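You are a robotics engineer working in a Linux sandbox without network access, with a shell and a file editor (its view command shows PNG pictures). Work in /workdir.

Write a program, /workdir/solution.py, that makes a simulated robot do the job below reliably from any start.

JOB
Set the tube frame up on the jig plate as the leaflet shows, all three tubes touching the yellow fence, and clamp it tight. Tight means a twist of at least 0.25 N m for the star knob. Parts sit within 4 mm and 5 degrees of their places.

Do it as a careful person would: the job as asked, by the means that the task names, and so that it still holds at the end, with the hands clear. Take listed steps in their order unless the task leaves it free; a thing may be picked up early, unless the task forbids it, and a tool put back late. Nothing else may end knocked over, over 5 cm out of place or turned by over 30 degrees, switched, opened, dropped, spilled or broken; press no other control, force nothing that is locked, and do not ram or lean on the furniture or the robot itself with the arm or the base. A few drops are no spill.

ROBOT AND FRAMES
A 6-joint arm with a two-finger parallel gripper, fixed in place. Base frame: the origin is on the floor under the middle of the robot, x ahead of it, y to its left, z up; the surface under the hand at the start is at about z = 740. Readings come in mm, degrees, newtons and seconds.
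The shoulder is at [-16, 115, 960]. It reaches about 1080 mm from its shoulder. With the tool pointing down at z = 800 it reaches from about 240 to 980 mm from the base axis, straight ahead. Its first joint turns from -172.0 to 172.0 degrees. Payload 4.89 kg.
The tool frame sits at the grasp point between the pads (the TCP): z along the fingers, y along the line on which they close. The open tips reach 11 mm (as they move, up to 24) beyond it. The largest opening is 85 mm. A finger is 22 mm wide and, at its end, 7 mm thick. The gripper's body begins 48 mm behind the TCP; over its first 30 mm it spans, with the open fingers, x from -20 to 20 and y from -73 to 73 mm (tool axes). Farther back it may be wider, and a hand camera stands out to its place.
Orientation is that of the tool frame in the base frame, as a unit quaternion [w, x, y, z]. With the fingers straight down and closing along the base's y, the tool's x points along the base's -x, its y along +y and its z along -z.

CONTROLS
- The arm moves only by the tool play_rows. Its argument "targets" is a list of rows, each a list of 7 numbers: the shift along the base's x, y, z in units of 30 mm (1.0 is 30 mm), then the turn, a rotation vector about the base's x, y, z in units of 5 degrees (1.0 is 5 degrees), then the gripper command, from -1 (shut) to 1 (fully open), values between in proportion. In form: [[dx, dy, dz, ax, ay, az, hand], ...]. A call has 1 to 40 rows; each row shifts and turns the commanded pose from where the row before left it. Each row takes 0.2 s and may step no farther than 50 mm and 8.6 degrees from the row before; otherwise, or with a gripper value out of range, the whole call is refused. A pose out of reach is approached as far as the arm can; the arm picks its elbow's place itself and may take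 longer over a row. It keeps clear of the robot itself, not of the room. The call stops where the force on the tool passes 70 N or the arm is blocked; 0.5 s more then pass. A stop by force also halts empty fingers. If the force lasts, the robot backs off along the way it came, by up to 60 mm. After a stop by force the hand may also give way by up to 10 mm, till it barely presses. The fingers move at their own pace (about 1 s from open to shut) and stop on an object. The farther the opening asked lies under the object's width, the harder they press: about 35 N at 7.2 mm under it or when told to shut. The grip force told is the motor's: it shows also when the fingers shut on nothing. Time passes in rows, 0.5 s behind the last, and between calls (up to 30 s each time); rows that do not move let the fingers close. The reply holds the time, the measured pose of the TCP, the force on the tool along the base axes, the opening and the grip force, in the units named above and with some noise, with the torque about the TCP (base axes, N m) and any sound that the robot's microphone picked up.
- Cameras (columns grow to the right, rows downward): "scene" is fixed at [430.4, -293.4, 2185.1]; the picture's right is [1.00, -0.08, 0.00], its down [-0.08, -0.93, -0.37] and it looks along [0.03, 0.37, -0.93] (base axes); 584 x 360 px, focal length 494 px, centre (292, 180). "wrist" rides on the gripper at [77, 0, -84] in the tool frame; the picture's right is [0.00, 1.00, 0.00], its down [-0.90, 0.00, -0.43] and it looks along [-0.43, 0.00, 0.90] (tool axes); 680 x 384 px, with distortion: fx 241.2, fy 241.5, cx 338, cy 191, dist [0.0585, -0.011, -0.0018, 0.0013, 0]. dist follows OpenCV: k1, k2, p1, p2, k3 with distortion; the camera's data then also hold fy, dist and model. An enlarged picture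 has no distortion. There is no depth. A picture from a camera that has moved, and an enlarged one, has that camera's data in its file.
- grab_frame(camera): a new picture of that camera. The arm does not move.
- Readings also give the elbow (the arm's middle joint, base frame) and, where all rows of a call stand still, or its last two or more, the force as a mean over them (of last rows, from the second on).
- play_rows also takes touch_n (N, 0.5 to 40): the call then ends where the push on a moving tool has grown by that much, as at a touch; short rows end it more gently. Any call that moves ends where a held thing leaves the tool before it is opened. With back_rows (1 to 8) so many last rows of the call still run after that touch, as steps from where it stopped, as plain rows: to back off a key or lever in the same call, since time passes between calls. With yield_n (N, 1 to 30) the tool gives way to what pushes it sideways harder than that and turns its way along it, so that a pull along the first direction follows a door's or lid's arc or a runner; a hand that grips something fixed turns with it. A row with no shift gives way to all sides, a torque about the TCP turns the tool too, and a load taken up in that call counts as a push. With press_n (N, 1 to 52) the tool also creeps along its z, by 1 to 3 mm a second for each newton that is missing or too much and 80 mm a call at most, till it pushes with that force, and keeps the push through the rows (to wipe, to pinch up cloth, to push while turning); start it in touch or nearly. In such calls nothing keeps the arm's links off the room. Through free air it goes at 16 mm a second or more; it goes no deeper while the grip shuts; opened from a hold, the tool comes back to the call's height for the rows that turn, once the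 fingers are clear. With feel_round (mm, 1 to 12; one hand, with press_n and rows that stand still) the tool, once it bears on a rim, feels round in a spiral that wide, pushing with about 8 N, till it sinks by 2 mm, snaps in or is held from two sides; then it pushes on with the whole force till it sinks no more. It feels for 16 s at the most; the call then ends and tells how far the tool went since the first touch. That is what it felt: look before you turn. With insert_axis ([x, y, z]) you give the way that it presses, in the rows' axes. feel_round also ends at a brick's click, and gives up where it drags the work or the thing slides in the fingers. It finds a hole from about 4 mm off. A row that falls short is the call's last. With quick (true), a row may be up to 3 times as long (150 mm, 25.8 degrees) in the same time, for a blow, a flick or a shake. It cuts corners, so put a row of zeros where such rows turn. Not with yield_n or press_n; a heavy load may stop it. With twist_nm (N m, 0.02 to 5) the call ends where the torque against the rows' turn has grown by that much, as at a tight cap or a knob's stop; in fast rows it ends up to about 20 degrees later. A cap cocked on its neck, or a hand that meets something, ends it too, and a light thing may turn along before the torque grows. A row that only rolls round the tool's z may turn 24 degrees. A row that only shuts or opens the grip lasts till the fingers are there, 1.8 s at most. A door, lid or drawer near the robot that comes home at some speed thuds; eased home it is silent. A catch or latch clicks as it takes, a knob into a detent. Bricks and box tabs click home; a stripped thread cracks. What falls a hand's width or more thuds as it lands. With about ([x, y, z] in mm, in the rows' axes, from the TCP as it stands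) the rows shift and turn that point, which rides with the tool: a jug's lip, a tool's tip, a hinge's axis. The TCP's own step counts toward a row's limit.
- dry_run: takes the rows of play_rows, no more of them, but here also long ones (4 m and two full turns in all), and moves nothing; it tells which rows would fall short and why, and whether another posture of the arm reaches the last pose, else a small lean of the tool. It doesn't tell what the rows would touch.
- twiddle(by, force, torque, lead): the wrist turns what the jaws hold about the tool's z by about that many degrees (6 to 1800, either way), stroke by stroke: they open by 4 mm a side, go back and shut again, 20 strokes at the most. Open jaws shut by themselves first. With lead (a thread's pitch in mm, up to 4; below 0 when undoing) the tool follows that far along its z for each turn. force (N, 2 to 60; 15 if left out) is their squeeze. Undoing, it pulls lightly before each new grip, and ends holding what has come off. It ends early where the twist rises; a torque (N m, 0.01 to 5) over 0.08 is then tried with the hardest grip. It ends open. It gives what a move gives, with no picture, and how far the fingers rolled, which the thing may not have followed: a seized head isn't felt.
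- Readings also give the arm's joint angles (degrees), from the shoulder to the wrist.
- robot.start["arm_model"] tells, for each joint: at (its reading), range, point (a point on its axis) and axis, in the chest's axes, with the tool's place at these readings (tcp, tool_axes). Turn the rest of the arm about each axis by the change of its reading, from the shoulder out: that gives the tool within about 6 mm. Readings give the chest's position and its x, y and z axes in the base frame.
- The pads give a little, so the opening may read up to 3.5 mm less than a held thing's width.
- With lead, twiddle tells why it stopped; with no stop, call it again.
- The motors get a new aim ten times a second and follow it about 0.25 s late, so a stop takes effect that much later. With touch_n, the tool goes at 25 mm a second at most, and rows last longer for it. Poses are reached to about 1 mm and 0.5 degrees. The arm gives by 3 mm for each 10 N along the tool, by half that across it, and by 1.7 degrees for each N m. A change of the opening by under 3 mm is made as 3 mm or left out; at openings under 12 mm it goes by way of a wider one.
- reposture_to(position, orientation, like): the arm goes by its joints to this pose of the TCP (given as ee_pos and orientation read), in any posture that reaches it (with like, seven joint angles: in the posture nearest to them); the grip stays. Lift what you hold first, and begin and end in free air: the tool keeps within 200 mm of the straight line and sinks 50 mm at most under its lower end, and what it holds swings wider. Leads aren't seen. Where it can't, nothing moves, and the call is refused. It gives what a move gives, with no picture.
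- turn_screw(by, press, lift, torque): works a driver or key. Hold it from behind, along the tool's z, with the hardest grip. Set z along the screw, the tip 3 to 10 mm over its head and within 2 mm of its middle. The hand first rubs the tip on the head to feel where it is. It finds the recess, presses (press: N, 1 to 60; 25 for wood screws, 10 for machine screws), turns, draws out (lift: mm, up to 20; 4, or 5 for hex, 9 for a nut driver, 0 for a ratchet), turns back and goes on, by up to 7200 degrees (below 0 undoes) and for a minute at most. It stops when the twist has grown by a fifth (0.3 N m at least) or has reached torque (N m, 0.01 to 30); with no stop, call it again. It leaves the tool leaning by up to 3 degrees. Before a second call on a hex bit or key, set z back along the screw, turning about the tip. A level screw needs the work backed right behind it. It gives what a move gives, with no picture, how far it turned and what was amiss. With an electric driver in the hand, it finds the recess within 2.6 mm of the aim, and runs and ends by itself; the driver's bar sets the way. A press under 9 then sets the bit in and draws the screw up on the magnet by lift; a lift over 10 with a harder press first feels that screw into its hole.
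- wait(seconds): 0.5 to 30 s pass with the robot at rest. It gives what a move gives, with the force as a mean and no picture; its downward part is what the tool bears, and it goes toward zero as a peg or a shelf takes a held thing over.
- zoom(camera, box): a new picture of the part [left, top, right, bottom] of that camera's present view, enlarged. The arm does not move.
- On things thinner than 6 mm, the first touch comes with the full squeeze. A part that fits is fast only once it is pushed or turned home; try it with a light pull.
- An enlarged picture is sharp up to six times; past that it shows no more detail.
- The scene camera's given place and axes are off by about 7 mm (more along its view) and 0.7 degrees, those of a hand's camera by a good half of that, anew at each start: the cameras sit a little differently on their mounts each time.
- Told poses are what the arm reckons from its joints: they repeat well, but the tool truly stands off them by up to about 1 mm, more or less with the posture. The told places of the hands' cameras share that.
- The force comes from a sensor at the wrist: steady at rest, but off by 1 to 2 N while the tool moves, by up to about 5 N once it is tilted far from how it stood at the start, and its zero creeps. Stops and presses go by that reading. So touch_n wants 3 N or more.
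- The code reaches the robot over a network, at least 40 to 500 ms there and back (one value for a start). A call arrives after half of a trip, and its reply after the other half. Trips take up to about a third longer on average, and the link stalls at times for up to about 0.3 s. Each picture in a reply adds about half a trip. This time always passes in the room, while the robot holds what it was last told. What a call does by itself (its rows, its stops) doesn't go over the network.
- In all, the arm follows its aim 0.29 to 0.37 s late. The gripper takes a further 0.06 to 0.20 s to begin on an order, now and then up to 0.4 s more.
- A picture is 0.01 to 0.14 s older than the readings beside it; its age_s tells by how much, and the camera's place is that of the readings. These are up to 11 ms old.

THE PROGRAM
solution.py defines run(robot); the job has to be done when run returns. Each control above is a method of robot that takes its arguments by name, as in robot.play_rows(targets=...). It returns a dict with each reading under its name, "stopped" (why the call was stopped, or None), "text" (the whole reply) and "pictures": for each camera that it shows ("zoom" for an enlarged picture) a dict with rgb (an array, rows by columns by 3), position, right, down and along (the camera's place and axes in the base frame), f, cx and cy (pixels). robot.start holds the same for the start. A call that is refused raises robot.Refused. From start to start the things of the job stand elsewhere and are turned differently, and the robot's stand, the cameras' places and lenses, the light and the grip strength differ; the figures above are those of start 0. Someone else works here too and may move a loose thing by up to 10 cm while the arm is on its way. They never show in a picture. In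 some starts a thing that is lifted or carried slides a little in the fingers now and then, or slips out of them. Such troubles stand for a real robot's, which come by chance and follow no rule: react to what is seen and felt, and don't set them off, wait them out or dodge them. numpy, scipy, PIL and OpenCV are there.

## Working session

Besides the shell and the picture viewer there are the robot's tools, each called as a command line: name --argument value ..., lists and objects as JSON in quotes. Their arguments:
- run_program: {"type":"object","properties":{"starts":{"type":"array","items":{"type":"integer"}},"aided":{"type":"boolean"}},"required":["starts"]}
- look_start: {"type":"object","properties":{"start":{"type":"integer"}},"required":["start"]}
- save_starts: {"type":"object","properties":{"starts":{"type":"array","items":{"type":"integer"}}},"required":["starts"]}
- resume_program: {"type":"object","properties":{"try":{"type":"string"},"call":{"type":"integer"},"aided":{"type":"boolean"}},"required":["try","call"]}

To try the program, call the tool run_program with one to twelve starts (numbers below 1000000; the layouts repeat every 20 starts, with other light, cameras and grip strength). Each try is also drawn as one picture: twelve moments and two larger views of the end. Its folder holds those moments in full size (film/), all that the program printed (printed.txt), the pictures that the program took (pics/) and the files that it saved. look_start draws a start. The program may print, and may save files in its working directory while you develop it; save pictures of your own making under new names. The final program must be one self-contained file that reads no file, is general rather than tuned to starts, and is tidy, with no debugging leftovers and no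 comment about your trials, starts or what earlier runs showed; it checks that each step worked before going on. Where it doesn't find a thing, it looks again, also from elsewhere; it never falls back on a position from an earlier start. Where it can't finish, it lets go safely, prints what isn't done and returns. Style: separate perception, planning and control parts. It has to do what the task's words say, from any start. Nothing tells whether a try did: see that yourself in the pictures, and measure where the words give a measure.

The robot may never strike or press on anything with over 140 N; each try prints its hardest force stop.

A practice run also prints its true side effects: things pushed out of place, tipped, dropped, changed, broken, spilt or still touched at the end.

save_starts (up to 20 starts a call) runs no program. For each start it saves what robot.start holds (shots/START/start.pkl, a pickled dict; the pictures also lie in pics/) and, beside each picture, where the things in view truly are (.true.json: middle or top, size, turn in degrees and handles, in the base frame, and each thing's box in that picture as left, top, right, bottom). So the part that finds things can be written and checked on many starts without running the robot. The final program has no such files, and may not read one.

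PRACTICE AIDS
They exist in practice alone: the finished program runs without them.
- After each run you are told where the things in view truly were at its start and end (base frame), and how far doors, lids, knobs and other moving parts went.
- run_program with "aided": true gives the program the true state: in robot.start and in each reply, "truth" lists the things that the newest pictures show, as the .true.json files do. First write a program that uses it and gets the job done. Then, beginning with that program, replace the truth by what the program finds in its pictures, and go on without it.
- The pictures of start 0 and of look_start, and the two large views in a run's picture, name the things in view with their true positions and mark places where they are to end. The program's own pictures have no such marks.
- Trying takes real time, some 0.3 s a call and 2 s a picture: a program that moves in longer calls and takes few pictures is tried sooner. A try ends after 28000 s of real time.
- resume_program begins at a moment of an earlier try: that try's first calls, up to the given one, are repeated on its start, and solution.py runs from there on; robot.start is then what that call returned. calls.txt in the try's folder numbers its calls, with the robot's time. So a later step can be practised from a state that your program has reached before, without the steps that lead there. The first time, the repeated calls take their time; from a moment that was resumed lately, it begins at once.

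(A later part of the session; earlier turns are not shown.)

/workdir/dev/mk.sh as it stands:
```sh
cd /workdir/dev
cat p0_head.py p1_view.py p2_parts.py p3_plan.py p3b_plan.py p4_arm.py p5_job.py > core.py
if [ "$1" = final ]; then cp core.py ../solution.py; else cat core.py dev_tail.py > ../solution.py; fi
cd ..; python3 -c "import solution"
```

```bash
pkill -f sim.py; cd /workdir/dev; sh mk.sh; cat p2_parts.py
```

```text
# ======================================================================================
# Perception: fitting a part's outline
# ======================================================================================

FLAT = (30.0, 30.0, 0.01, 0.01, 0.01, 30.0)
LEVEL = (30.0, 30.0, 10.0, 0.01, 0.01, 30.0)
FREE = (30.0, 30.0, 10.0, 10.0, 10.0, 30.0)
NEAR = (3.0, 2.0, 1.5)


def convex_outline(view, corners):
    """The edges of a convex body's silhouette: their ends (3D) and their outward directions in the picture."""
    uv = view.project(corners)
    start = cv2.convexHull(uv.astype(np.float32), returnPoints=False).ravel()
    end = np.roll(start, -1)
    along = uv[end] - uv[start]
    normals = along[:, ::-1] * [1, -1] / np.maximum(np.linalg.norm(along, axis=1), 1e-6)[:, None]
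    normals *= np.sign(np.sum(normals * (uv[start] - uv[start].mean(axis=0)), axis=1))[:, None]
    return corners[start], corners[end], normals


def outline(view, part, count=72):
    """Points along the part's silhouette, their outward directions in the picture and their side (0 to 3)."""
    pieces = [convex_outline(view, part.pose.apply(hull)) for hull in part.shape.hulls]
    starts, ends, normals = map(np.concatenate, zip(*pieces))
    lengths = np.linalg.norm(ends - starts, axis=1)
    weights = np.minimum(lengths, 60.0)
    marks = np.concatenate([[0], np.cumsum(weights)])
    stations = np.arange(0.5, count * len(pieces)) / (count * len(pieces)) * marks[-1]
    edge = np.searchsorted(marks, stations) - 1
    points = starts[edge] + ((stations - marks[edge]) / weights[edge])[:, None] * (ends - starts)[edge]
    if len(pieces) > 1:
        beyond = view.project(points) @ normals.T - np.sum(view.project(starts) * normals, axis=1)
        firsts = np.cumsum([0] + [len(piece[0]) for piece in pieces[:-1]])
        outer = np.flatnonzero(np.maximum.reduceat(beyond, firsts, axis=1).min(axis=1) > -0.01)
        outer = outer[np.linspace(0, len(outer) - 1, count).round().astype(int)]
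        points, edge = points[outer], edge[outer]
    angles = np.degrees(np.arctan2(normals[:, 1], normals[:, 0]))
    return points, normals[edge], np.round((angles[edge] - angles[lengths.argmax()]) / 90).astype(int) % 4


def edge_offsets(view, shape, points, normals, window):
    """How far outside each outline point (mm) the tint falls off most steeply; NaN where it does not."""
    scale = view.mm_per_pixel(points)
    reach = np.maximum(window / scale, 3.0)
    steps = np.linspace(-1, 1, 41)
    uv = view.project(points)[:, None] + normals[:, None] * (reach[:, None] * steps)[..., None]
    image = view.tinted(shape.tint)
    ahead, behind = (cv2.remap(image, *np.moveaxis((uv + shift * normals[:, None]).astype(np.float32), -1, 0),
                               cv2.INTER_LINEAR, borderMode=cv2.BORDER_REPLICATE) for shift in (1.2, -1.2))
    fall = ndimage.gaussian_filter1d(behind - ahead, 1.5, axis=1, mode="nearest")
    best = (fall * np.exp(-0.7 * steps ** 2)).argmax(axis=1)
    rows = np.arange(len(points))
    near = np.clip(best[:, None] + np.arange(-4, 5), 0, 40)
    best = near[rows, fall[rows[:, None], near].argmax(axis=1)]
    inner = np.clip(best, 1, 39)
    left, peak, right = (fall[rows, inner + k] for k in (-1, 0, 1))
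    fraction = np.clip(0.5 * (left - right) / np.minimum(left - 2 * peak + right, -1e-9), -1, 1)
    offsets = ((steps[inner] + fraction / 20) * reach + shape.shrinkage) * scale
    return np.where((peak > 0.04) & (best == inner), offsets, np.nan)


def fit_part(views, part, freedom, solids, axes=np.eye(3), windows=(6.0, 4.0, 2.5, 1.5, 1.2)):
    """Move a part until its outline lies on the edges in the views.

    `freedom` is the expected size of the three shifts and three turns about `axes`; `solids`
    may hide some of the outline.
    """
    stiffness = np.diag(1 / np.square(freedom))
    change, pose = np.zeros(6), part.pose
    for window in windows:
        normal_matrix, gradient = stiffness.copy(), -stiffness @ change
        for view in views:
            points, normals, _ = outline(view, Part(part.shape, pose))
            offsets = edge_offsets(view, part.shape, points, normals, window)
            good = np.isfinite(offsets) & view.shows(points, solids + Part(part.shape, pose).blinds())
            points, normals, offsets = points[good], normals[good], offsets[good]
            flat = (view.project(points) - view.centre) / view.f
            pushes = np.column_stack([normals, -np.sum(normals * flat, axis=1)]) @ view.camera.R.T
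            jacobian = np.column_stack([pushes @ axes, np.radians(np.cross(points - pose.p, pushes)) @ axes])
            weights = 1 / (1 + (offsets / (0.4 * window)) ** 2) ** 2 / 0.5 ** 2
            normal_matrix += jacobian.T @ (jacobian * weights[:, None])
            gradient += jacobian.T @ (offsets * weights)
        change = change + np.linalg.solve(normal_matrix, gradient)
        pose = Pose(part.pose.p + axes @ change[:3], rotation(axes @ change[3:]) @ part.pose.R)
    return Part(part.shape, pose)


def outline_hits(view, part, solids):
    """For the points of the outline that the view shows: how well each lies on an edge (0 to 1), and its side."""
    points, normals, sides = outline(view, part)
    shown = view.shows(points, solids + part.blinds())
    offsets = np.nan_to_num(edge_offsets(view, part.shape, points, normals, 2.0), nan=9.0)
    hits = np.exp(-0.5 * (offsets / np.maximum(0.6, 0.9 * view.mm_per_pixel(points))) ** 2)
    return hits[shown], sides[shown]


def strict_support(view, part, solids, least_sides=3):
    """Mean of how well the whole outline, and its worst side, lie on edges; 0 if too few sides are shown."""
    hits, sides = outline_hits(view, part, solids)
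    by_side = [hits[sides == side].mean() for side in range(4) if np.sum(sides == side) >= 3]
    return float(hits.mean() + min(by_side)) / 2 if len(by_side) >= least_sides else 0.0


def plain_support(views, part, solids, least_points=24):
    """The share of the outline, as far as the views show it, that lies on edges; too few points count against it."""
    hits = np.concatenate([outline_hits(view, part, solids)[0] for view in views])
    return float(hits.sum() / max(len(hits), least_points))


def full_support(views, part, solids):
    """High only if one view shows the part all round, and a second one agrees."""
    all_round = max(strict_support(view, part, solids, 3 if part.shape.is_round else 4) for view in views)
    return 0.6 * all_round + 0.4 * plain_support(views, part, solids, least_points=110)


def contrast(view, part):
    """How much brighter the tint is just inside the outline than outside: a quick, forgiving score."""
    points, normals, _ = outline(view, part)
    uv, step = view.project(points), normals * (2.5 / view.mm_per_pixel(points))[:, None]
    inside, outside = view.read(np.array([uv - step, uv + step]), view.tinted(part.shape.tint))
    return float(np.clip(np.nan_to_num(inside - outside), -0.1, 0.3).mean())


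def filling(view, shape, ends):
    """How much of the part's tint the view shows round the middle of these ends."""
    points = ends.mean(axis=0) + np.concatenate([ring(8) * shape.length / 3, ring(4) * shape.length / 6])
    return float(np.nan_to_num(view.sample(points, view.tinted(shape.tint)), nan=-1.0).mean())


def shank_evidence(views, part):
    """For a pin, how much more of bare steel shows where its shank should be than at its other end."""
    if part.shape is not PIN:
        return 0.0
    spots = np.array([[x, y, -z] for x, y in ((0, 0), (3, 0), (-3, 0), (0, 3), (0, -3)) for z in (17, 20, 23)])
    _, saturation, value = hsv_of(np.hstack([view.sample(part.pose.apply([spots, -spots])) for view in views]))
    shank, other_end = np.mean((saturation < 0.27) * value, axis=1)
    return float(shank - other_end)


# ======================================================================================
# Perception: finding things on the bench
# ======================================================================================

CELL = 2.0


def bench_grid(jig, z):
    """Points of the level z (jig frame) over the bench, rows along y and columns along x."""
    x, y = np.meshgrid(np.arange(*BENCH_X, CELL), np.arange(*BENCH_Y, CELL))
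    return jig.apply(np.stack([x, y, np.full_like(x, z)], axis=-1))


def turned_maps(maps, yaw):
    """Maps turned so that the direction yaw runs along their rows, and the way back for a (column, row)."""
    height, width = maps[0].shape
    cosine, sine = np.abs(heading(yaw)[:2])
    size = (int(width * cosine + height * sine), int(width * sine + height * cosine))
    matrix = cv2.getRotationMatrix2D((width / 2, height / 2), yaw, 1.0)
    matrix[:, 2] += np.array(size) / 2 - [width / 2, height / 2]
    back = cv2.invertAffineTransform(matrix)
    return [cv2.warpAffine(image, matrix, size) for image in maps], lambda cell: back @ np.append(cell, 1.0)


def strip_mean(image, x, y):
    """For each cell, the mean over the strip that spans x and y (mm) from it."""
    size = (max(1, round((x[1] - x[0]) / CELL)), max(1, round((y[1] - y[0]) / CELL)))
    shift = [-round(span[0] / CELL + 0.01) - cells // 2 for span, cells in zip((x, y), size)]
    return np.roll(cv2.blur(image, size, borderType=cv2.BORDER_CONSTANT), shift, axis=(1, 0))


def peaks(score, least):
    """(score, (column, row)) of the best cell of each region that scores at least so much."""
    return [(score[cells[:, 1].astype(int), cells[:, 0].astype(int)].max(),
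             cells[score[cells[:, 1].astype(int), cells[:, 0].astype(int)].argmax()])
            for cells in blobs(score > least, 1)]


def wood_mask(view):
    hue, saturation, value = hsv_of(view.rgb)
    return ((hue > 18) & (hue < 50) & (saturation > 0.24) & (saturation < 0.66) & (value > 0.2)).astype(np.float32)


def find_table(views, jig):
    """Outline (jig frame) of the wooden top round the jig."""
    grid = bench_grid(jig, -PLATE_HEIGHT)
    wood = np.max([np.nan_to_num(view.sample(grid, wood_mask(view))) for view in views], axis=0) > 0.5
    cells = max(blobs(cv2.morphologyEx(wood.astype(np.uint8), cv2.MORPH_OPEN, disc(6)), 1), key=len)
    return cv2.convexHull((cells * CELL + [BENCH_X[0], BENCH_Y[0]]).astype(np.float32))


def find_leaflet(views, jig):
    """Frame of the leaflet, from its white lower edge with wood before it and at its ends; or None."""
    grid = bench_grid(jig, -PLATE_HEIGHT)
    woods, whites = [], []
    for view in views:
        _, saturation, value = hsv_of(view.rgb)
        wood = wood_mask(view)
        white = (saturation < 0.2) & (value > 0.85 * np.median(value[wood > 0]))
        woods.append(np.nan_to_num(view.sample(grid, wood)))
        whites.append(np.nan_to_num(view.sample(grid, white.astype(np.float32))))
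    maps = [np.max(woods, axis=0), np.max(whites, axis=0)]
    half = LEAFLET_WIDTH / 2
    best, best_score = None, 0.55
    for yaw in np.arange(-45, 45.1, 1.0):
        (wood, white), back = turned_maps(maps, yaw)
        edge = np.minimum(strip_mean(white, (-half, half), (1, 7)), strip_mean(wood, (-half, half), (-7, -1)))
        ends = strip_mean(wood, (-half - 40, -half - 10), (0, 12)) + strip_mean(wood, (half + 10, half + 40), (0, 12))
        board = 1 - strip_mean(wood, (60 - half, half - 60), (30, 90))
        score = edge * (0.25 + 0.375 * ends) * np.minimum(board / 0.7, 1)
        if score.max() > best_score:
            place = back(np.unravel_index(score.argmax(), score.shape)[::-1]) * CELL + [BENCH_X[0], BENCH_Y[0]]
            best, best_score = jig @ Pose.flat([*place, -PLATE_HEIGHT], yaw), score.max()
    return best


@dataclass
class Spot:
    """Something in a view that may be a part: the pixels of its two ends, and the levels on which it may lie flat."""
    view: View
    shape: Shape
    ends: np.ndarray
    levels: list

    def at(self, z):
        """Its ends, were they at the height z."""
        return self.view.on_level(self.ends, z)

    def flat_poses(self):
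        """The ways in which it may rest on its levels."""
        poses = []
        for level, (axes, height) in product(self.levels, self.shape.rests):
            top = TUBE_SIDE / 2 if self.shape in TUBES else 0.0
            one, other = self.at(level + height + top)
            if not self.shape.is_round:
                yaws = [bearing(other - one)]
            elif abs(axes[2, 2]) < 0.7:
                yaws = np.arange(0, 360, 45)
            else:
                yaws = (0, 20, 40) if self.shape is KNOB else (0,)
            poses += [Pose((one + other) / 2 - UP * top, turn(UP, yaw) @ axes) for yaw in yaws]
        return poses

    def tumbled_poses(self, heights):
        """Poses at these heights, tilted in any way, in which the part would cover the spot."""
        shape, poses = self.shape, []
        if shape.is_round:
            centres = [self.at(z).mean(axis=0) for z in heights]
            for tilt, spin in product(np.arange(0, 181, 22.5), (0, 30) if shape is KNOB else (0,)):
                for yaw in np.linspace(0, 360, max(1, round(16 * np.sin(np.radians(tilt)))), endpoint=False):
                    axes = turn(UP, yaw) @ turn(LEFT, tilt) @ turn(UP, spin)
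                    poses += [Pose(centre + axes[:, 2] * (4.0 if shape is KNOB else 0.0), axes) for centre in centres]
            return poses
        for one, other in product(*np.swapaxes([self.at(z) for z in heights], 0, 1)):
            spare = np.linalg.norm(other - one) - shape.length
            if abs(spare) < 20:
                along = (other - one) / (shape.length + spare)
                frame = turn(UP, bearing(along)) @ turn(LEFT, angle_between(along, UP) - 90)
                for roll, shift in product(range(-60, 91, 30) if shape is BAR else (-40, -20, 0, 20, 40),
                                           {0.0} if abs(spare) < 6 else {-spare / 2, spare / 2}):
                    axes = frame @ turn(FORWARD, roll)
                    poses.append(Pose((one + other) / 2 + along * shift - axes[:, 2] * shape.outline_height, axes))
        return poses


def tube_strips(view, jig, z, shapes, both_ends):
    """(shape, ends) of the bright, colourless strips at the level z that are as large as a tube."""
    grid = bench_grid(jig, z - jig.p[2])
    colours = view.sample(grid)
    rows, columns = np.nonzero(np.isfinite(colours[..., 0]))
    if not len(rows) or not shapes:
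        return []
    window = np.s_[rows.min():rows.max() + 1, columns.min():columns.max() + 1]
    colours, grid = colours[window], grid[window]
    _, saturation, _ = hsv_of(colours)
    blue = np.nan_to_num(colours[..., 2]) / max(float(np.nanmedian(colours[..., 2])), 30.0)
    plain = ((saturation < 0.27) & (blue > 0.8)).astype(np.float32)
    side, found = TUBE_SIDE / 2, []
    for yaw in np.arange(0, 180, 3.0):
        (bright, grey), back = turned_maps([blue, plain], yaw)
        for shape in shapes:
            half = shape.length / 2
            sides = [strip_mean(bright, (-half, half), sorted((s * (side - 7), s * (side - 1))))
< truncated lines 284-294 >
... ends))
    return strips


def colour_patches(view, shape, z):
    """Ends, at the level z, of the regions that have the colour and size of a pin, the bar or the knob."""
    pixel = view.mm_per_pixel(view.on_level(np.array(view.rgb.shape[1::-1]) / 2, z))
    hue, saturation, value = hsv_of(cv2.GaussianBlur(view.rgb, (0, 0), 1.0))
    if shape is PIN:
        mask = (np.abs(wrap(hue - 3)) < 13) & (saturation > 0.45) & (value > 0.15)
    elif shape is BAR:
        mask = (np.abs(hue - 222) < 22) & (saturation > 0.42) & (value > 0.15)
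    else:
        fine, coarse = (cv2.morphologyEx(value, cv2.MORPH_CLOSE, disc(min(radius / pixel, 60))) for radius in (10, 32))
        mask = (fine < 0.8 * coarse) & (saturation < 0.3) & (value < 0.5)
    mask = cv2.morphologyEx(mask.astype(np.uint8), cv2.MORPH_OPEN, disc(max(1, (6 if shape is KNOB else 2) / pixel)))
    patches = []
    for pixels in blobs(mask, (900 if shape is BAR else 200) / pixel ** 2):
        centre, length, _, yaw = bounding_rectangle(view.on_level(pixels, z))
        if 0.5 < length / shape.length < 2.4:
            patches.append(np.append(centre, z) + np.outer((-length / 2, length / 2), heading(yaw)))
    return patches


def overlap(one, other):
    """Whether two sightings claim the same place."""
    crossing = not one.shape.is_round and abs(one.pose.R[:, 0] @ other.pose.R[:, 0]) < 0.9
    alike = one.shape.tint is other.shape.tint and not crossing
    return any(solid.distance(np.append(b.pose.p[:2], (a if alike else b).pose.p[2])) < 4
               for a, b in ((one, other), (other, one)) for solid in a.solids())


def distinct(parts):
    """The best sighting of each place."""
    kept = []
    for part in sorted(parts, key=lambda part: -part.support):
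        if not any(overlap(part, other) for other in kept):
            kept.append(part)
    return kept


# ======================================================================================
# Perception: what is known of the bench
# ======================================================================================

SURE = 0.7
SURE_TUMBLED = 0.55


class Bench:
    """The fixed things, the parts that are mounted, and the loose parts where they were last seen."""

    def __init__(self, jig):
        self.jig = jig
        self.table_z = jig.p[2] - PLATE_HEIGHT
        self.table = None
        self.fixtures = [solid.placed(jig) for solid in jig_solids()]
        self.leaflet = []
        self.loose = []
        self.mounted = {}

    def parts(self, but=None):
        return [part for part in self.loose + list(self.mounted.values()) if part is not but]

    def missing(self):
        """The kinds of part of which not all are accounted for."""
        return [shape for shape in SHAPES if sum(part.shape is shape for part in self.parts()) < shape.count]

    def open_steps(self):
        return [step for step in STEPS if step not in self.mounted]

    def due_steps(self):
        """The steps that may come next: like parts go on in any order."""
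        steps = self.open_steps()
        return [step for step in steps if step.shape is steps[0].shape]

    def solids(self, but=None):
        """Everything that stands on the table."""
        return self.fixtures + self.leaflet + [solid for part in self.parts(but) for solid in part.solids()]

    def blocks(self):
        """Plate, fence, rack and leaflet."""
        plate, fence, _, _, rack, _ = self.fixtures
        return [plate, fence, rack] + self.leaflet[:1]

    def hiding(self, shape, parts):
        """The solids that may hide the outline of such a part; where two tubes meet, no edge shows either."""
        return self.blocks() + [solid.grown((4, 4, 12)) if shape in TUBES and part.shape in TUBES else solid
                                for part in parts for solid in part.solids()]

    def from_edge(self, point):
        """How far inside of the table's edge a point is."""
        return cv2.pointPolygonTest(self.table, tuple(map(float, self.jig.local(point)[:2])), True)

    def off_plate(self, points):
        """How far outside of the plate each point is, seen from above."""
        x, y, _ = self.jig.local(points).T
        return np.max([PLATE_X[0] - x, x - PLATE_X[1], np.abs(y) - PLATE_Y[1]], axis=0)

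    def strays(self):
        """The loose parts that lie on or over the plate, the uppermost first."""
        found = [part for part in self.loose if self.off_plate(part.points()).min() < -4]
        return sorted(found, key=lambda part: -part.pose.p[2])

    def levels_at(self, point):
        """The heights on which a part near this point may lie flat."""
        outside = self.off_plate(point)
        return [z for z, possible in ((self.table_z, outside > -30), (self.jig.p[2], outside < 20)) if possible]

    # ---- loose parts

    def spots(self, view, shapes, tumbled=False):
        """The things in a view that may be parts of these kinds."""
        found, tubes = [], [shape for shape in TUBES if shape in shapes]
        for level in self.jig.p[2] + np.array((-18, 0, 18, 36) if tumbled else (-PLATE_HEIGHT, 0)):
            found += [(shape, ends, [level])
                      for shape, ends in tube_strips(view, self.jig, level + TUBE_SIDE, tubes, both_ends=not tumbled)
                      if tumbled or level in self.levels_at(ends.mean(axis=0))]
        for shape in (PIN, BAR, KNOB):
            if shape in shapes:
                found += [(shape, ends, self.levels_at(ends.mean(axis=0)))
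                          for ends in colour_patches(view, shape, self.table_z + 15)]
        return [Spot(view, shape, view.project(ends), levels) for shape, ends, levels in found
                if self.from_edge(ends.mean(axis=0)) > -60 and view.shows(ends.mean(axis=0)[None], self.leaflet)[0]]

    @staticmethod
    def explained(spot, parts):
        """Whether one of these parts is what the spot shows."""
        def covers(part):
            ends = spot.at(part.pose.p[2] + part.shape.outline_height)
            points = ends.mean(axis=0) if part.shape.is_round else ends * 0.75 + ends[::-1] * 0.25
            return np.max(part.solids()[0].distance(points)) < 5
        return any(part.shape.tint is spot.shape.tint and covers(part) for part in parts)

    def witnesses(self, spot, views):
        """The nearest views that show the spot."""
        middle = spot.at(max(spot.levels) + 15).mean(axis=0)
        showing = [view for view in views if view is spot.view or view.shows(middle[None], self.blocks())[0]]
        return sorted(showing, key=lambda view: view.mm_per_pixel(middle))[:4]

    def identify(self, spot, views):
        """Of the ways in which the spot's part may lie flat, the one that the views bear out best."""
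        shape, hiding = spot.shape, self.hiding(spot.shape, self.mounted.values())
        fits = [fit_part([spot.view], Part(shape, pose), FLAT, hiding) for pose in spot.flat_poses()]
        for part in fits:
            part.support = strict_support(spot.view, part, hiding)
        best = max(fits, key=lambda part: part.support)
        if best.support < 0.35:
            return Part(shape, best.pose, best.support / 2)
        views = self.witnesses(spot, views)
        fits = [fit_part(views, part, FLAT, hiding, windows=NEAR) for part in fits if part.support > 0.6 * best.support]
        for part in fits:
            part.support = full_support(views, part, hiding)
        bias = 0.04 if len(views) > 1 else 0.15
        return max(fits, key=lambda part: part.support + bias * part.pose.R[2, 2] + 0.2 * shank_evidence(views, part))

    def is_at_rest(self, part):
        """Whether the part touches what is under it, and is not sunk into it."""
        points = part.points()
        below = self.fixtures + [solid for other in self.parts() for solid in other.solids()]
        gap = min(clearance(points, below).min(), points[:, 2].min() - self.table_z)
        return gap < 5 and min(clearance(points, self.blocks()).min(), points[:, 2].min() - self.table_z) > -4

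    def identify_tumbled(self, spot, views):
        """The pose, of all that a fallen part may have, that the views bear out best; or None."""
        views, hiding = self.witnesses(spot, views), self.blocks() + [s for part in self.parts() for s in part.solids()]

        def likeliest(poses, count):
            parts = [Part(spot.shape, pose) for pose in poses if clearance(pose.p, hiding) > 0]
            return sorted(parts, key=lambda part: -sum(contrast(view, part) for view in views))[:count]

        def best(fits):
            for part in fits:
                part.support = plain_support(views, part, hiding, least_points=110) * self.is_at_rest(part)
            return max(fits, key=lambda part: part.support + 0.2 * shank_evidence(views, part), default=None)

        heights = self.table_z + np.arange(8, 112, 7)
        heights = sorted(heights, key=lambda z: -sum(filling(view, spot.shape, spot.at(z)) for view in views))
        flat = [fit_part(views, part, FLAT, hiding).pose for part in likeliest(spot.flat_poses(), 8)]
        starts = likeliest(flat, 3) + likeliest(spot.tumbled_poses(heights[:4] if spot.shape.is_round else heights), 12)
        part = best([fit_part(views, part, FREE, hiding) for part in starts])
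        if part and part.shape.is_round:
            turns = [turn(LEFT, 180)] if part.shape is PIN else [turn(UP, spin) for spin in (15, 30, 45)]
            part = best([part] + [fit_part(views, Part(part.shape, part.pose @ Pose(NOUGHT, axes)), FREE, hiding)
                                  for axes in turns])
        return part

    def is_gone(self, part, view):
        """Whether the view shows the part's place, and the part is not there."""
        hiding = self.hiding(part.shape, self.parts(but=part))
        return (view.shows(outline(view, part)[0], hiding).mean() > 0.9
                and strict_support(view, fit_part([view], part, FLAT, hiding, windows=NEAR), hiding) < 0.25)

    def add(self, part):
        """Take a sighting of a part in place of the older ones."""
        if any(self.holds(step, part) for step in self.mounted):
            return
        self.loose = [other for other in self.loose if not overlap(part, other)] + [part]
        for step, other in list(self.mounted.items()):
            if other.shape is part.shape and overlap(part, other):
                self.unmount(step)
        for step in self.due_steps():
            if self.holds(step, part):
                self.loose.remove(part)
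                self.mounted[step] = part

    def update(self, views, witnesses=()):
        """Bring the parts that lie flat up to date; returns the doubtful sightings, the likeliest first."""
        shapes, fits = {step.shape for step in self.open_steps()}, []
        for view in views:
            for spot in self.spots(view, shapes):
                if not self.explained(spot, [part for part in fits if part.support > 0.8] + list(self.mounted.values())):
                    fits.append(self.identify(spot, [*views, *witnesses]))
        fits = distinct(fits)
        self.loose = [part for part in self.loose if not any(self.is_gone(part, view) for view in views)]
        for part in fits:
            if part.support > SURE:
                self.add(part)
        return [part for part in fits if not any(overlap(part, known) for known in self.parts())]

    def find_tumbled(self, views):
        """Look in the views for the missing parts, however they may lie."""
        fits = []
        for view in views:
            sure = distinct(part for part in fits if part.support > 0.75)
            shapes = [shape for shape in SHAPES if sum(part.shape is shape for part in self.parts() + sure) < shape.count]
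            spots = [spot for spot in self.spots(view, shapes, tumbled=True) if not self.explained(spot, self.parts() + sure)]
            fits += filter(None, (self.identify_tumbled(spot, views) for spot in spots[:8]))
        for part in distinct(fits):
            if part.support > SURE_TUMBLED and part.shape in self.missing():
                self.add(part.righted())

    def refine(self, part, views):
        """Let a part that was taken to lie flat be tilted or raised, if the views say so."""
        hiding = self.hiding(part.shape, self.parts(but=part))
        free = fit_part(views, part, FREE, hiding, windows=NEAR)
        differs = distance(free.pose, part.pose) > 2.5 or angle_between(free.pose.R[:, 2], part.pose.R[:, 2]) > 5
        if differs and plain_support(views, free, hiding) > plain_support(views, part, hiding):
            part.pose = free.pose

    def resight(self, part, view):
        """A part that should lie where it was last seen, as this view shows it."""
        hiding = self.hiding(part.shape, self.parts(but=part))
        seen = fit_part([view], part, FLAT, hiding, windows=(4.0, 2.5, 1.5))
        seen.support = plain_support([view], seen, hiding)
        return seen

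    # ---- mounted parts

    def miss(self, step, part):
        """How far a part is off a step's place: the shift in the jig frame, and the angle."""
        local = self.jig.inverse() @ part.pose
        skew = 0.0 if part.shape.is_round else abs(wrap(local.yaw - step.place.yaw, 180))
        return local.p - step.place.p, max(skew, part.tilt / 2 if part.shape.is_round else part.tilt)

    def holds(self, step, part):
        """Whether this is the step's part, and near enough to its place."""
        shift, angle = self.miss(step, part)
        return part.shape is step.shape and bool(np.all(np.abs(shift) < step.play)) and angle < 4

    def unmount(self, step):
        """Forget where a step's part is; those that went on after it have to come off again."""
        del self.mounted[step]
        for later in STEPS[STEPS.index(step):]:
            if later in self.mounted and later.shape is not step.shape:
                self.loose.append(self.mounted.pop(later))

    def review(self, views):
        """Check in views of the jig that the mounted parts are at their places; under the knob, they stay."""
        for step in reversed(STEPS):
            if step in self.mounted:
                known = self.mounted[step]
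                hiding = self.hiding(step.shape, self.parts(but=known))
                starts = [known.pose, self.jig @ step.place]
                if step.shape is KNOB:
                    starts = [pose @ Pose.flat(NOUGHT, yaw) for pose in starts for yaw in (0, 20, 40)]
                fits = [fit_part(views, Part(step.shape, pose), LEVEL, hiding) for pose in starts]
                for part in fits:
                    part.support = plain_support(views, part, hiding)
                self.mounted[step] = max(fits, key=lambda part: part.support)
                astray = self.mounted[step].support < 0.45 or not self.holds(step, self.mounted[step])
                if astray and (step is KNOB_STEP or KNOB_STEP not in self.mounted):
                    self.unmount(step)
```

run_program --starts '[52,53,54,55,56,57,58,59,60,61,62,63]'

```text
start 52: the program ran to its end; ended at 857 s after 301 calls; force stops 0; side effects: none; picture: runs/022_start52/film.png
truly, at the start (base frame, mm): stop pin middle [653.0, 167.0, 759.0], turned -144.0 degrees; stop pin middle [630.0, 65.0, 752.0], turned 117.0 degrees; stop pin middle [770.0, 406.0, 759.0], turned 66.0 degrees; stop pin middle [791.0, 272.0, 759.0], turned -70.0 degrees; long square tube middle [507.0, 496.0, 755.0], turned 65.0 degrees; long square tube middle [401.0, 515.0, 755.0], turned 43.0 degrees; short square tube middle [435.0, 705.0, 755.0], turned 160.0 degrees; clamp bar middle [867.0, 300.0, 747.0], turned -156.0 degrees; star knob middle [921.0, 56.0, 755.0], turned 147.0 degrees
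truly, at the end (base frame, mm): stop pin middle [637.0, 431.0, 769.0], turned -111.0 degrees; stop pin middle [565.0, 219.0, 769.0], turned 22.0 degrees; stop pin middle [707.0, 361.0, 769.0], turned 54.0 degrees; stop pin middle [495.0, 289.0, 769.0], turned -11.0 degrees; long square tube middle [644.0, 385.0, 779.0], turned -45.0 degrees; long square tube middle [541.0, 282.0, 779.0], turned -45.0 degrees; short square tube middle [533.0, 394.0, 779.0], turned -135.0 degrees; clamp bar middle [618.0, 308.0, 801.0], turned -45.0 degrees; star knob middle [619.0, 308.0, 823.0], turned 155.0 degrees
The frame is set up and clamped.

start 53: the program ran to its end; ended at 971 s after 340 calls; force stops 0; side effects: none; picture: runs/022_start53/film.png
truly, at the start (base frame, mm): stop pin middle [668.0, 88.0, 759.0], turned 176.0 degrees; stop pin middle [441.0, 220.0, 759.0], turned 59.0 degrees; stop pin middle [799.0, 366.0, 759.0], turned 4.0 degrees; stop pin middle [674.0, 17.0, 759.0], turned -130.0 degrees; long square tube middle [650.0, 444.0, 755.0], turned -63.0 degrees; long square tube middle [258.0, 617.0, 755.0], turned -163.0 degrees; short square tube middle [337.0, 485.0, 755.0], turned 104.0 degrees; clamp bar middle [753.0, 107.0, 747.0], turned -150.0 degrees; star knob middle [511.0, 155.0, 755.0], turned -56.0 degrees
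truly, at the end (base frame, mm): stop pin middle [601.0, 396.0, 769.0], turned 178.0 degrees; stop pin middle [531.0, 467.0, 769.0], turned 63.0 degrees; stop pin middle [459.0, 254.0, 769.0], turned 5.0 degrees; stop pin middle [388.0, 325.0, 769.0], turned -80.0 degrees; long square tube middle [538.0, 421.0, 779.0], turned -45.0 degrees; long square tube middle [435.0, 317.0, 779.0], turned 135.0 degrees; short square tube middle [427.0, 429.0, 779.0], turned 45.0 degrees; clamp bar middle [513.0, 343.0, 801.0], turned -45.0 degrees; star knob middle [513.0, 343.0, 823.0], turned -11.0 degrees
The frame is set up and clamped.

start 54: the program ran to its end; ended at 789 s after 281 calls; force stops 0; side effects: none; picture: runs/022_start54/film.png
truly, at the start (base frame, mm): stop pin middle [982.0, 375.0, 759.0], turned 112.0 degrees; stop pin middle [819.0, 232.0, 759.0], turned 12.0 degrees; stop pin middle [801.0, 512.0, 759.0], turned 172.0 degrees; stop pin middle [546.0, 314.0, 759.0], turned -151.0 degrees; long square tube middle [504.0, 660.0, 755.0], turned -120.0 degrees; long square tube middle [400.0, 661.0, 755.0], turned 47.0 degrees; short square tube middle [396.0, 786.0, 755.0], turned -12.0 degrees; clamp bar middle [853.0, 125.0, 747.0], turned -34.0 degrees; star knob middle [702.0, 337.0, 755.0], turned 76.0 degrees
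truly, at the end (base frame, mm): stop pin middle [566.0, 360.0, 769.0], turned 131.0 degrees; stop pin middle [495.0, 431.0, 769.0], turned 35.0 degrees; stop pin middle [707.0, 502.0, 769.0], turned 176.0 degrees; stop pin middle [637.0, 573.0, 769.0], turned -161.0 degrees; long square tube middle [644.0, 527.0, 779.0], turned 135.0 degrees; long square tube middle [541.0, 424.0, 779.0], turned -45.0 degrees; short square tube middle [532.0, 534.0, 779.0], turned 45.0 degrees; clamp bar middle [619.0, 450.0, 801.0], turned -45.0 degrees; star knob middle [619.0, 449.0, 823.0], turned 105.0 degrees
The frame is set up and clamped.

start 55: the program ran to its end; ended at 775 s after 283 calls; force stops 0; side effects: none; picture: runs/022_start55/film.png
truly, at the start (base frame, mm): stop pin middle [490.0, 197.0, 759.0], turned -77.0 degrees; stop pin middle [671.0, 171.0, 759.0], turned 156.0 degrees; stop pin middle [431.0, 267.0, 759.0], turned 171.0 degrees; stop pin middle [729.0, 204.0, 759.0], turned 84.0 degrees; long square tube middle [314.0, 820.0, 755.0], turned 74.0 degrees; long square tube middle [347.0, 560.0, 755.0], turned 43.0 degrees; short square tube middle [223.0, 662.0, 755.0], turned -138.0 degrees; clamp bar middle [900.0, 351.0, 747.0], turned 126.0 degrees; star knob middle [785.0, 91.0, 755.0], turned -33.0 degrees
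truly, at the end (base frame, mm): stop pin middle [601.0, 467.0, 769.0], turned -51.0 degrees; stop pin middle [459.0, 325.0, 769.0], turned -169.0 degrees; stop pin middle [531.0, 537.0, 769.0], turned -162.0 degrees; stop pin middle [389.0, 396.0, 769.0], turned 109.0 degrees; long square tube middle [538.0, 491.0, 779.0], turned -45.0 degrees; long square tube middle [435.0, 388.0, 779.0], turned -45.0 degrees; short square tube middle [427.0, 500.0, 779.0], turned -135.0 degrees; clamp bar middle [513.0, 413.0, 801.0], turned 135.0 degrees; star knob middle [513.0, 414.0, 823.0], turned -10.0 degrees; leaflet middle [625.0, 686.0, 873.0], turned -51.0 degrees
The frame is set up and clamped.

start 56: the program ran to its end; ended at 751 s after 288 calls; force stops 0; side effects: none; picture: runs/022_start56/film.png
truly, at the start (base frame, mm): stop pin middle [1002.0, 188.0, 759.0], turned 23.0 degrees; stop pin middle [857.0, 421.0, 759.0], turned -146.0 degrees; stop pin middle [711.0, 295.0, 759.0], turned 55.0 degrees; stop pin middle [803.0, 488.0, 759.0], turned -168.0 degrees; long square tube middle [506.0, 579.0, 755.0], turned 51.0 degrees; long square tube middle [434.0, 634.0, 755.0], turned 64.0 degrees; short square tube middle [277.0, 664.0, 755.0], turned 122.0 degrees; clamp bar middle [856.0, 169.0, 747.0], turned -52.0 degrees; star knob middle [589.0, 236.0, 755.0], turned -134.0 degrees
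truly, at the end (base frame, mm): stop pin middle [601.0, 325.0, 769.0], turned 34.0 degrees; stop pin middle [672.0, 538.0, 769.0], turned -133.0 degrees; stop pin middle [743.0, 467.0, 769.0], turned 69.0 degrees; stop pin middle [530.0, 396.0, 769.0], turned -161.0 degrees; long square tube middle [576.0, 388.0, 779.0], turned -45.0 degrees; long square tube middle [679.0, 491.0, 779.0], turned -45.0 degrees; short square tube middle [568.0, 500.0, 779.0], turned 45.0 degrees; clamp bar middle [655.0, 413.0, 801.0], turned -45.0 degrees; star knob middle [654.0, 414.0, 823.0], turned -130.0 degrees
The frame is set up and clamped.

start 57: the program ran to its end; ended at 851 s after 319 calls; force stops 0; side effects: none; picture: runs/022_start57/film.png
truly, at the start (base frame, mm): stop pin middle [590.0, 42.0, 759.0], turned 38.0 degrees; stop pin middle [819.0, 326.0, 759.0], turned -6.0 degrees; stop pin middle [744.0, 387.0, 759.0], turned -87.0 degrees; stop pin middle [584.0, 472.0, 759.0], turned 1.0 degrees; long square tube middle [419.0, 559.0, 755.0], turned -122.0 degrees; long square tube middle [313.0, 588.0, 755.0], turned 37.0 degrees; short square tube middle [363.0, 742.0, 755.0], turned -150.0 degrees; clamp bar middle [695.0, 110.0, 747.0], turned 143.0 degrees; star knob middle [856.0, 146.0, 755.0], turned 111.0 degrees
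truly, at the end (base frame, mm): stop pin middle [601.0, 396.0, 769.0], turned 152.0 degrees; stop pin middle [389.0, 325.0, 769.0], turned 11.0 degrees; stop pin middle [459.0, 254.0, 769.0], turned -96.0 degrees; stop pin middle [530.0, 467.0, 769.0], turned -17.0 degrees; long square tube middle [435.0, 317.0, 779.0], turned 135.0 degrees; long square tube middle [538.0, 421.0, 779.0], turned -45.0 degrees; short square tube middle [426.0, 429.0, 779.0], turned -135.0 degrees; clamp bar middle [513.0, 344.0, 801.0], turned 135.0 degrees; star knob middle [513.0, 343.0, 823.0], turned 109.0 degrees
The frame is set up and clamped.

start 58: the program ran to its end; ended at 766 s after 296 calls; force stops 0; side effects: none; picture: runs/022_start58/film.png
truly, at the start (base frame, mm): stop pin middle [573.0, 59.0, 759.0], turned -137.0 degrees; stop pin middle [694.0, 4.0, 759.0], turned -116.0 degrees; stop pin middle [619.0, -28.0, 759.0], turned 32.0 degrees; stop pin middle [485.0, 104.0, 759.0], turned 34.0 degrees; long square tube middle [347.0, 366.0, 755.0], turned 39.0 degrees; long square tube middle [283.0, 413.0, 755.0], turned 56.0 degrees; short square tube middle [198.0, 530.0, 755.0], turned -33.0 degrees; clamp bar middle [860.0, 41.0, 747.0], turned -162.0 degrees; star knob middle [790.0, -66.0, 755.0], turned 6.0 degrees
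truly, at the end (base frame, mm): stop pin middle [424.0, 219.0, 769.0], turned -107.0 degrees; stop pin middle [637.0, 290.0, 769.0], turned -94.0 degrees; stop pin middle [566.0, 361.0, 769.0], turned 92.0 degrees; stop pin middle [495.0, 148.0, 769.0], turned 36.0 degrees; long square tube middle [470.0, 212.0, 779.0], turned -45.0 degrees; long square tube middle [573.0, 314.0, 779.0], turned -45.0 degrees; short square tube middle [462.0, 324.0, 779.0], turned -135.0 degrees; clamp bar middle [549.0, 237.0, 801.0], turned -45.0 degrees; star knob middle [548.0, 237.0, 823.0], turned -27.0 degrees; leaflet middle [756.0, 455.0, 873.0], turned -61.0 degrees
The frame is set up and clamped.

start 59: the program ran to its end; ended at 836 s after 284 calls; force stops 0; side effects: none; picture: runs/022_start59/film.png
truly, at the start (base frame, mm): stop pin middle [680.0, 265.0, 759.0], turned 27.0 degrees; stop pin middle [493.0, 141.0, 759.0], turned -67.0 degrees; stop pin middle [907.0, 119.0, 759.0], turned 115.0 degrees; stop pin middle [612.0, 62.0, 759.0], turned 110.0 degrees; long square tube middle [461.0, 548.0, 755.0], turned 38.0 degrees; long square tube middle [310.0, 494.0, 755.0], turned 47.0 degrees; short square tube middle [181.0, 487.0, 755.0], turned 23.0 degrees; clamp bar middle [764.0, 121.0, 747.0], turned 140.0 degrees; star knob middle [703.0, -38.0, 755.0], turned 146.0 degrees
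truly, at the end (base frame, mm): stop pin middle [424.0, 290.0, 769.0], turned 37.0 degrees; stop pin middle [495.0, 219.0, 769.0], turned -69.0 degrees; stop pin middle [566.0, 432.0, 769.0], turned 150.0 degrees; stop pin middle [637.0, 361.0, 769.0], turned -154.0 degrees; long square tube middle [573.0, 385.0, 779.0], turned -45.0 degrees; long square tube middle [470.0, 282.0, 779.0], turned -45.0 degrees; short square tube middle [462.0, 394.0, 779.0], turned 45.0 degrees; clamp bar middle [549.0, 308.0, 801.0], turned 135.0 degrees; star knob middle [548.0, 308.0, 823.0], turned 153.0 degrees; leaflet middle [773.0, 459.0, 873.0], turned -54.0 degrees
The frame is set up and clamped.

start 60: the program ran to its end; ended at 770 s after 281 calls; force stops 0; side effects: none; picture: runs/022_start60/film.png
truly, at the start (base frame, mm): stop pin middle [685.0, 338.0, 759.0], turned 86.0 degrees; stop pin middle [890.0, 190.0, 759.0], turned -139.0 degrees; stop pin middle [531.0, 5.0, 759.0], turned 137.0 degrees; stop pin middle [727.0, 54.0, 759.0], turned -31.0 degrees; long square tube middle [278.0, 616.0, 755.0], turned 35.0 degrees; long square tube middle [356.0, 430.0, 755.0], turned 33.0 degrees; short square tube middle [504.0, 452.0, 755.0], turned 48.0 degrees; clamp bar middle [805.0, -52.0, 747.0], turned 118.0 degrees; star knob middle [630.0, -73.0, 755.0], turned -168.0 degrees
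truly, at the end (base frame, mm): stop pin middle [495.0, 148.0, 769.0], turned 75.0 degrees; stop pin middle [566.0, 361.0, 769.0], turned -108.0 degrees; stop pin middle [636.0, 291.0, 769.0], turned 169.0 degrees; stop pin middle [424.0, 219.0, 769.0], turned -15.0 degrees; long square tube middle [573.0, 315.0, 779.0], turned -45.0 degrees; long square tube middle [470.0, 212.0, 779.0], turned -45.0 degrees; short square tube middle [462.0, 324.0, 779.0], turned 45.0 degrees; clamp bar middle [548.0, 238.0, 801.0], turned 135.0 degrees; star knob middle [548.0, 237.0, 823.0], turned -148.0 degrees
The frame is set up and clamped.

start 61: the program ran to its end; ended at 1073 s after 423 calls; force stops 0; side effects: none; picture: runs/022_start61/film.png
truly, at the start (base frame, mm): stop pin middle [669.0, 223.0, 765.0], turned -60.0 degrees; stop pin middle [854.0, 109.0, 759.0], turned -13.0 degrees; stop pin middle [837.0, 339.0, 759.0], turned -119.0 degrees; stop pin middle [787.0, 113.0, 759.0], turned 22.0 degrees; long square tube middle [452.0, 619.0, 755.0], turned -134.0 degrees; long square tube middle [421.0, 690.0, 755.0], turned 52.0 degrees; short square tube middle [256.0, 707.0, 755.0], turned -140.0 degrees; clamp bar middle [756.0, 400.0, 747.0], turned 137.0 degrees; star knob middle [719.0, 166.0, 755.0], turned -8.0 degrees
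truly, at the end (base frame, mm): stop pin middle [565.0, 360.0, 769.0], turned 125.0 degrees; stop pin middle [494.0, 431.0, 769.0], turned 28.0 degrees; stop pin middle [636.0, 573.0, 769.0], turned -44.0 degrees; stop pin middle [707.0, 502.0, 769.0], turned 59.0 degrees; long square tube middle [644.0, 527.0, 779.0], turned 135.0 degrees; long square tube middle [541.0, 424.0, 779.0], turned -45.0 degrees; short square tube middle [532.0, 535.0, 779.0], turned -135.0 degrees; clamp bar middle [618.0, 450.0, 801.0], turned -45.0 degrees; star knob middle [619.0, 449.0, 823.0], turned -14.0 degrees
The frame is set up and clamped.

start 62: the program ran to its end; ended at 1325 s after 435 calls; force stops 0; side effects: fj pin0 on the floor; picture: runs/022_start62/film.png
truly, at the start (base frame, mm): stop pin middle [546.0, 34.0, 759.0], turned 150.0 degrees; stop pin middle [364.0, 210.0, 759.0], turned 179.0 degrees; stop pin middle [918.0, -52.0, 759.0], turned 96.0 degrees; stop pin middle [773.0, -14.0, 759.0], turned -114.0 degrees; long square tube middle [304.0, 348.0, 755.0], turned 53.0 degrees; long square tube middle [360.0, 515.0, 755.0], turned -47.0 degrees; short square tube middle [223.0, 437.0, 755.0], turned 52.0 degrees; clamp bar middle [895.0, 159.0, 747.0], turned 69.0 degrees; star knob middle [756.0, 69.0, 755.0], turned -59.0 degrees
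truly, at the end (base frame, mm): stop pin middle [495.0, 149.0, 769.0], turned 149.0 degrees; stop pin middle [637.0, 290.0, 769.0], turned 130.0 degrees; stop pin middle [425.0, 219.0, 769.0], turned -63.0 degrees; long square tube middle [304.0, 348.0, 755.0], turned 53.0 degrees; long square tube middle [360.0, 515.0, 755.0], turned -47.0 degrees; short square tube middle [223.0, 437.0, 755.0], turned 52.0 degrees; clamp bar middle [895.0, 159.0, 747.0], turned 69.0 degrees; star knob middle [756.0, 69.0, 755.0], turned -59.0 degrees
Not done: a stop pin is not in its place; a long tube is not in its place; a long tube is not in its place; a short tube is not in its place; a clamp bar is not in its place; a star knob is not in its place; the star knob is not tight.

start 63: the program ran to its end; ended at 883 s after 303 calls; force stops 0; side effects: none; picture: runs/022_start63/film.png
truly, at the start (base frame, mm): stop pin middle [293.0, 323.0, 759.0], turned 38.0 degrees; stop pin middle [634.0, 427.0, 759.0], turned -96.0 degrees; stop pin middle [673.0, 54.0, 759.0], turned 53.0 degrees; stop pin middle [527.0, 565.0, 759.0], turned -87.0 degrees; long square tube middle [107.0, 614.0, 755.0], turned -148.0 degrees; long square tube middle [308.0, 600.0, 755.0], turned -124.0 degrees; short square tube middle [262.0, 776.0, 755.0], turned 118.0 degrees; clamp bar middle [622.0, 126.0, 747.0], turned 121.0 degrees; star knob middle [380.0, 271.0, 755.0], turned -43.0 degrees
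truly, at the end (base frame, mm): stop pin middle [531.0, 467.0, 769.0], turned 39.0 degrees; stop pin middle [460.0, 538.0, 769.0], turned -79.0 degrees; stop pin middle [318.0, 396.0, 769.0], turned 111.0 degrees; stop pin middle [389.0, 325.0, 769.0], turned -94.0 degrees; long square tube middle [467.0, 492.0, 779.0], turned 135.0 degrees; long square tube middle [364.0, 388.0, 779.0], turned 135.0 degrees; short square tube middle [356.0, 500.0, 779.0], turned 45.0 degrees; clamp bar middle [442.0, 414.0, 801.0], turned 135.0 degrees; star knob middle [442.0, 414.0, 823.0], turned -129.0 degrees
The frame is set up and clamped.
```

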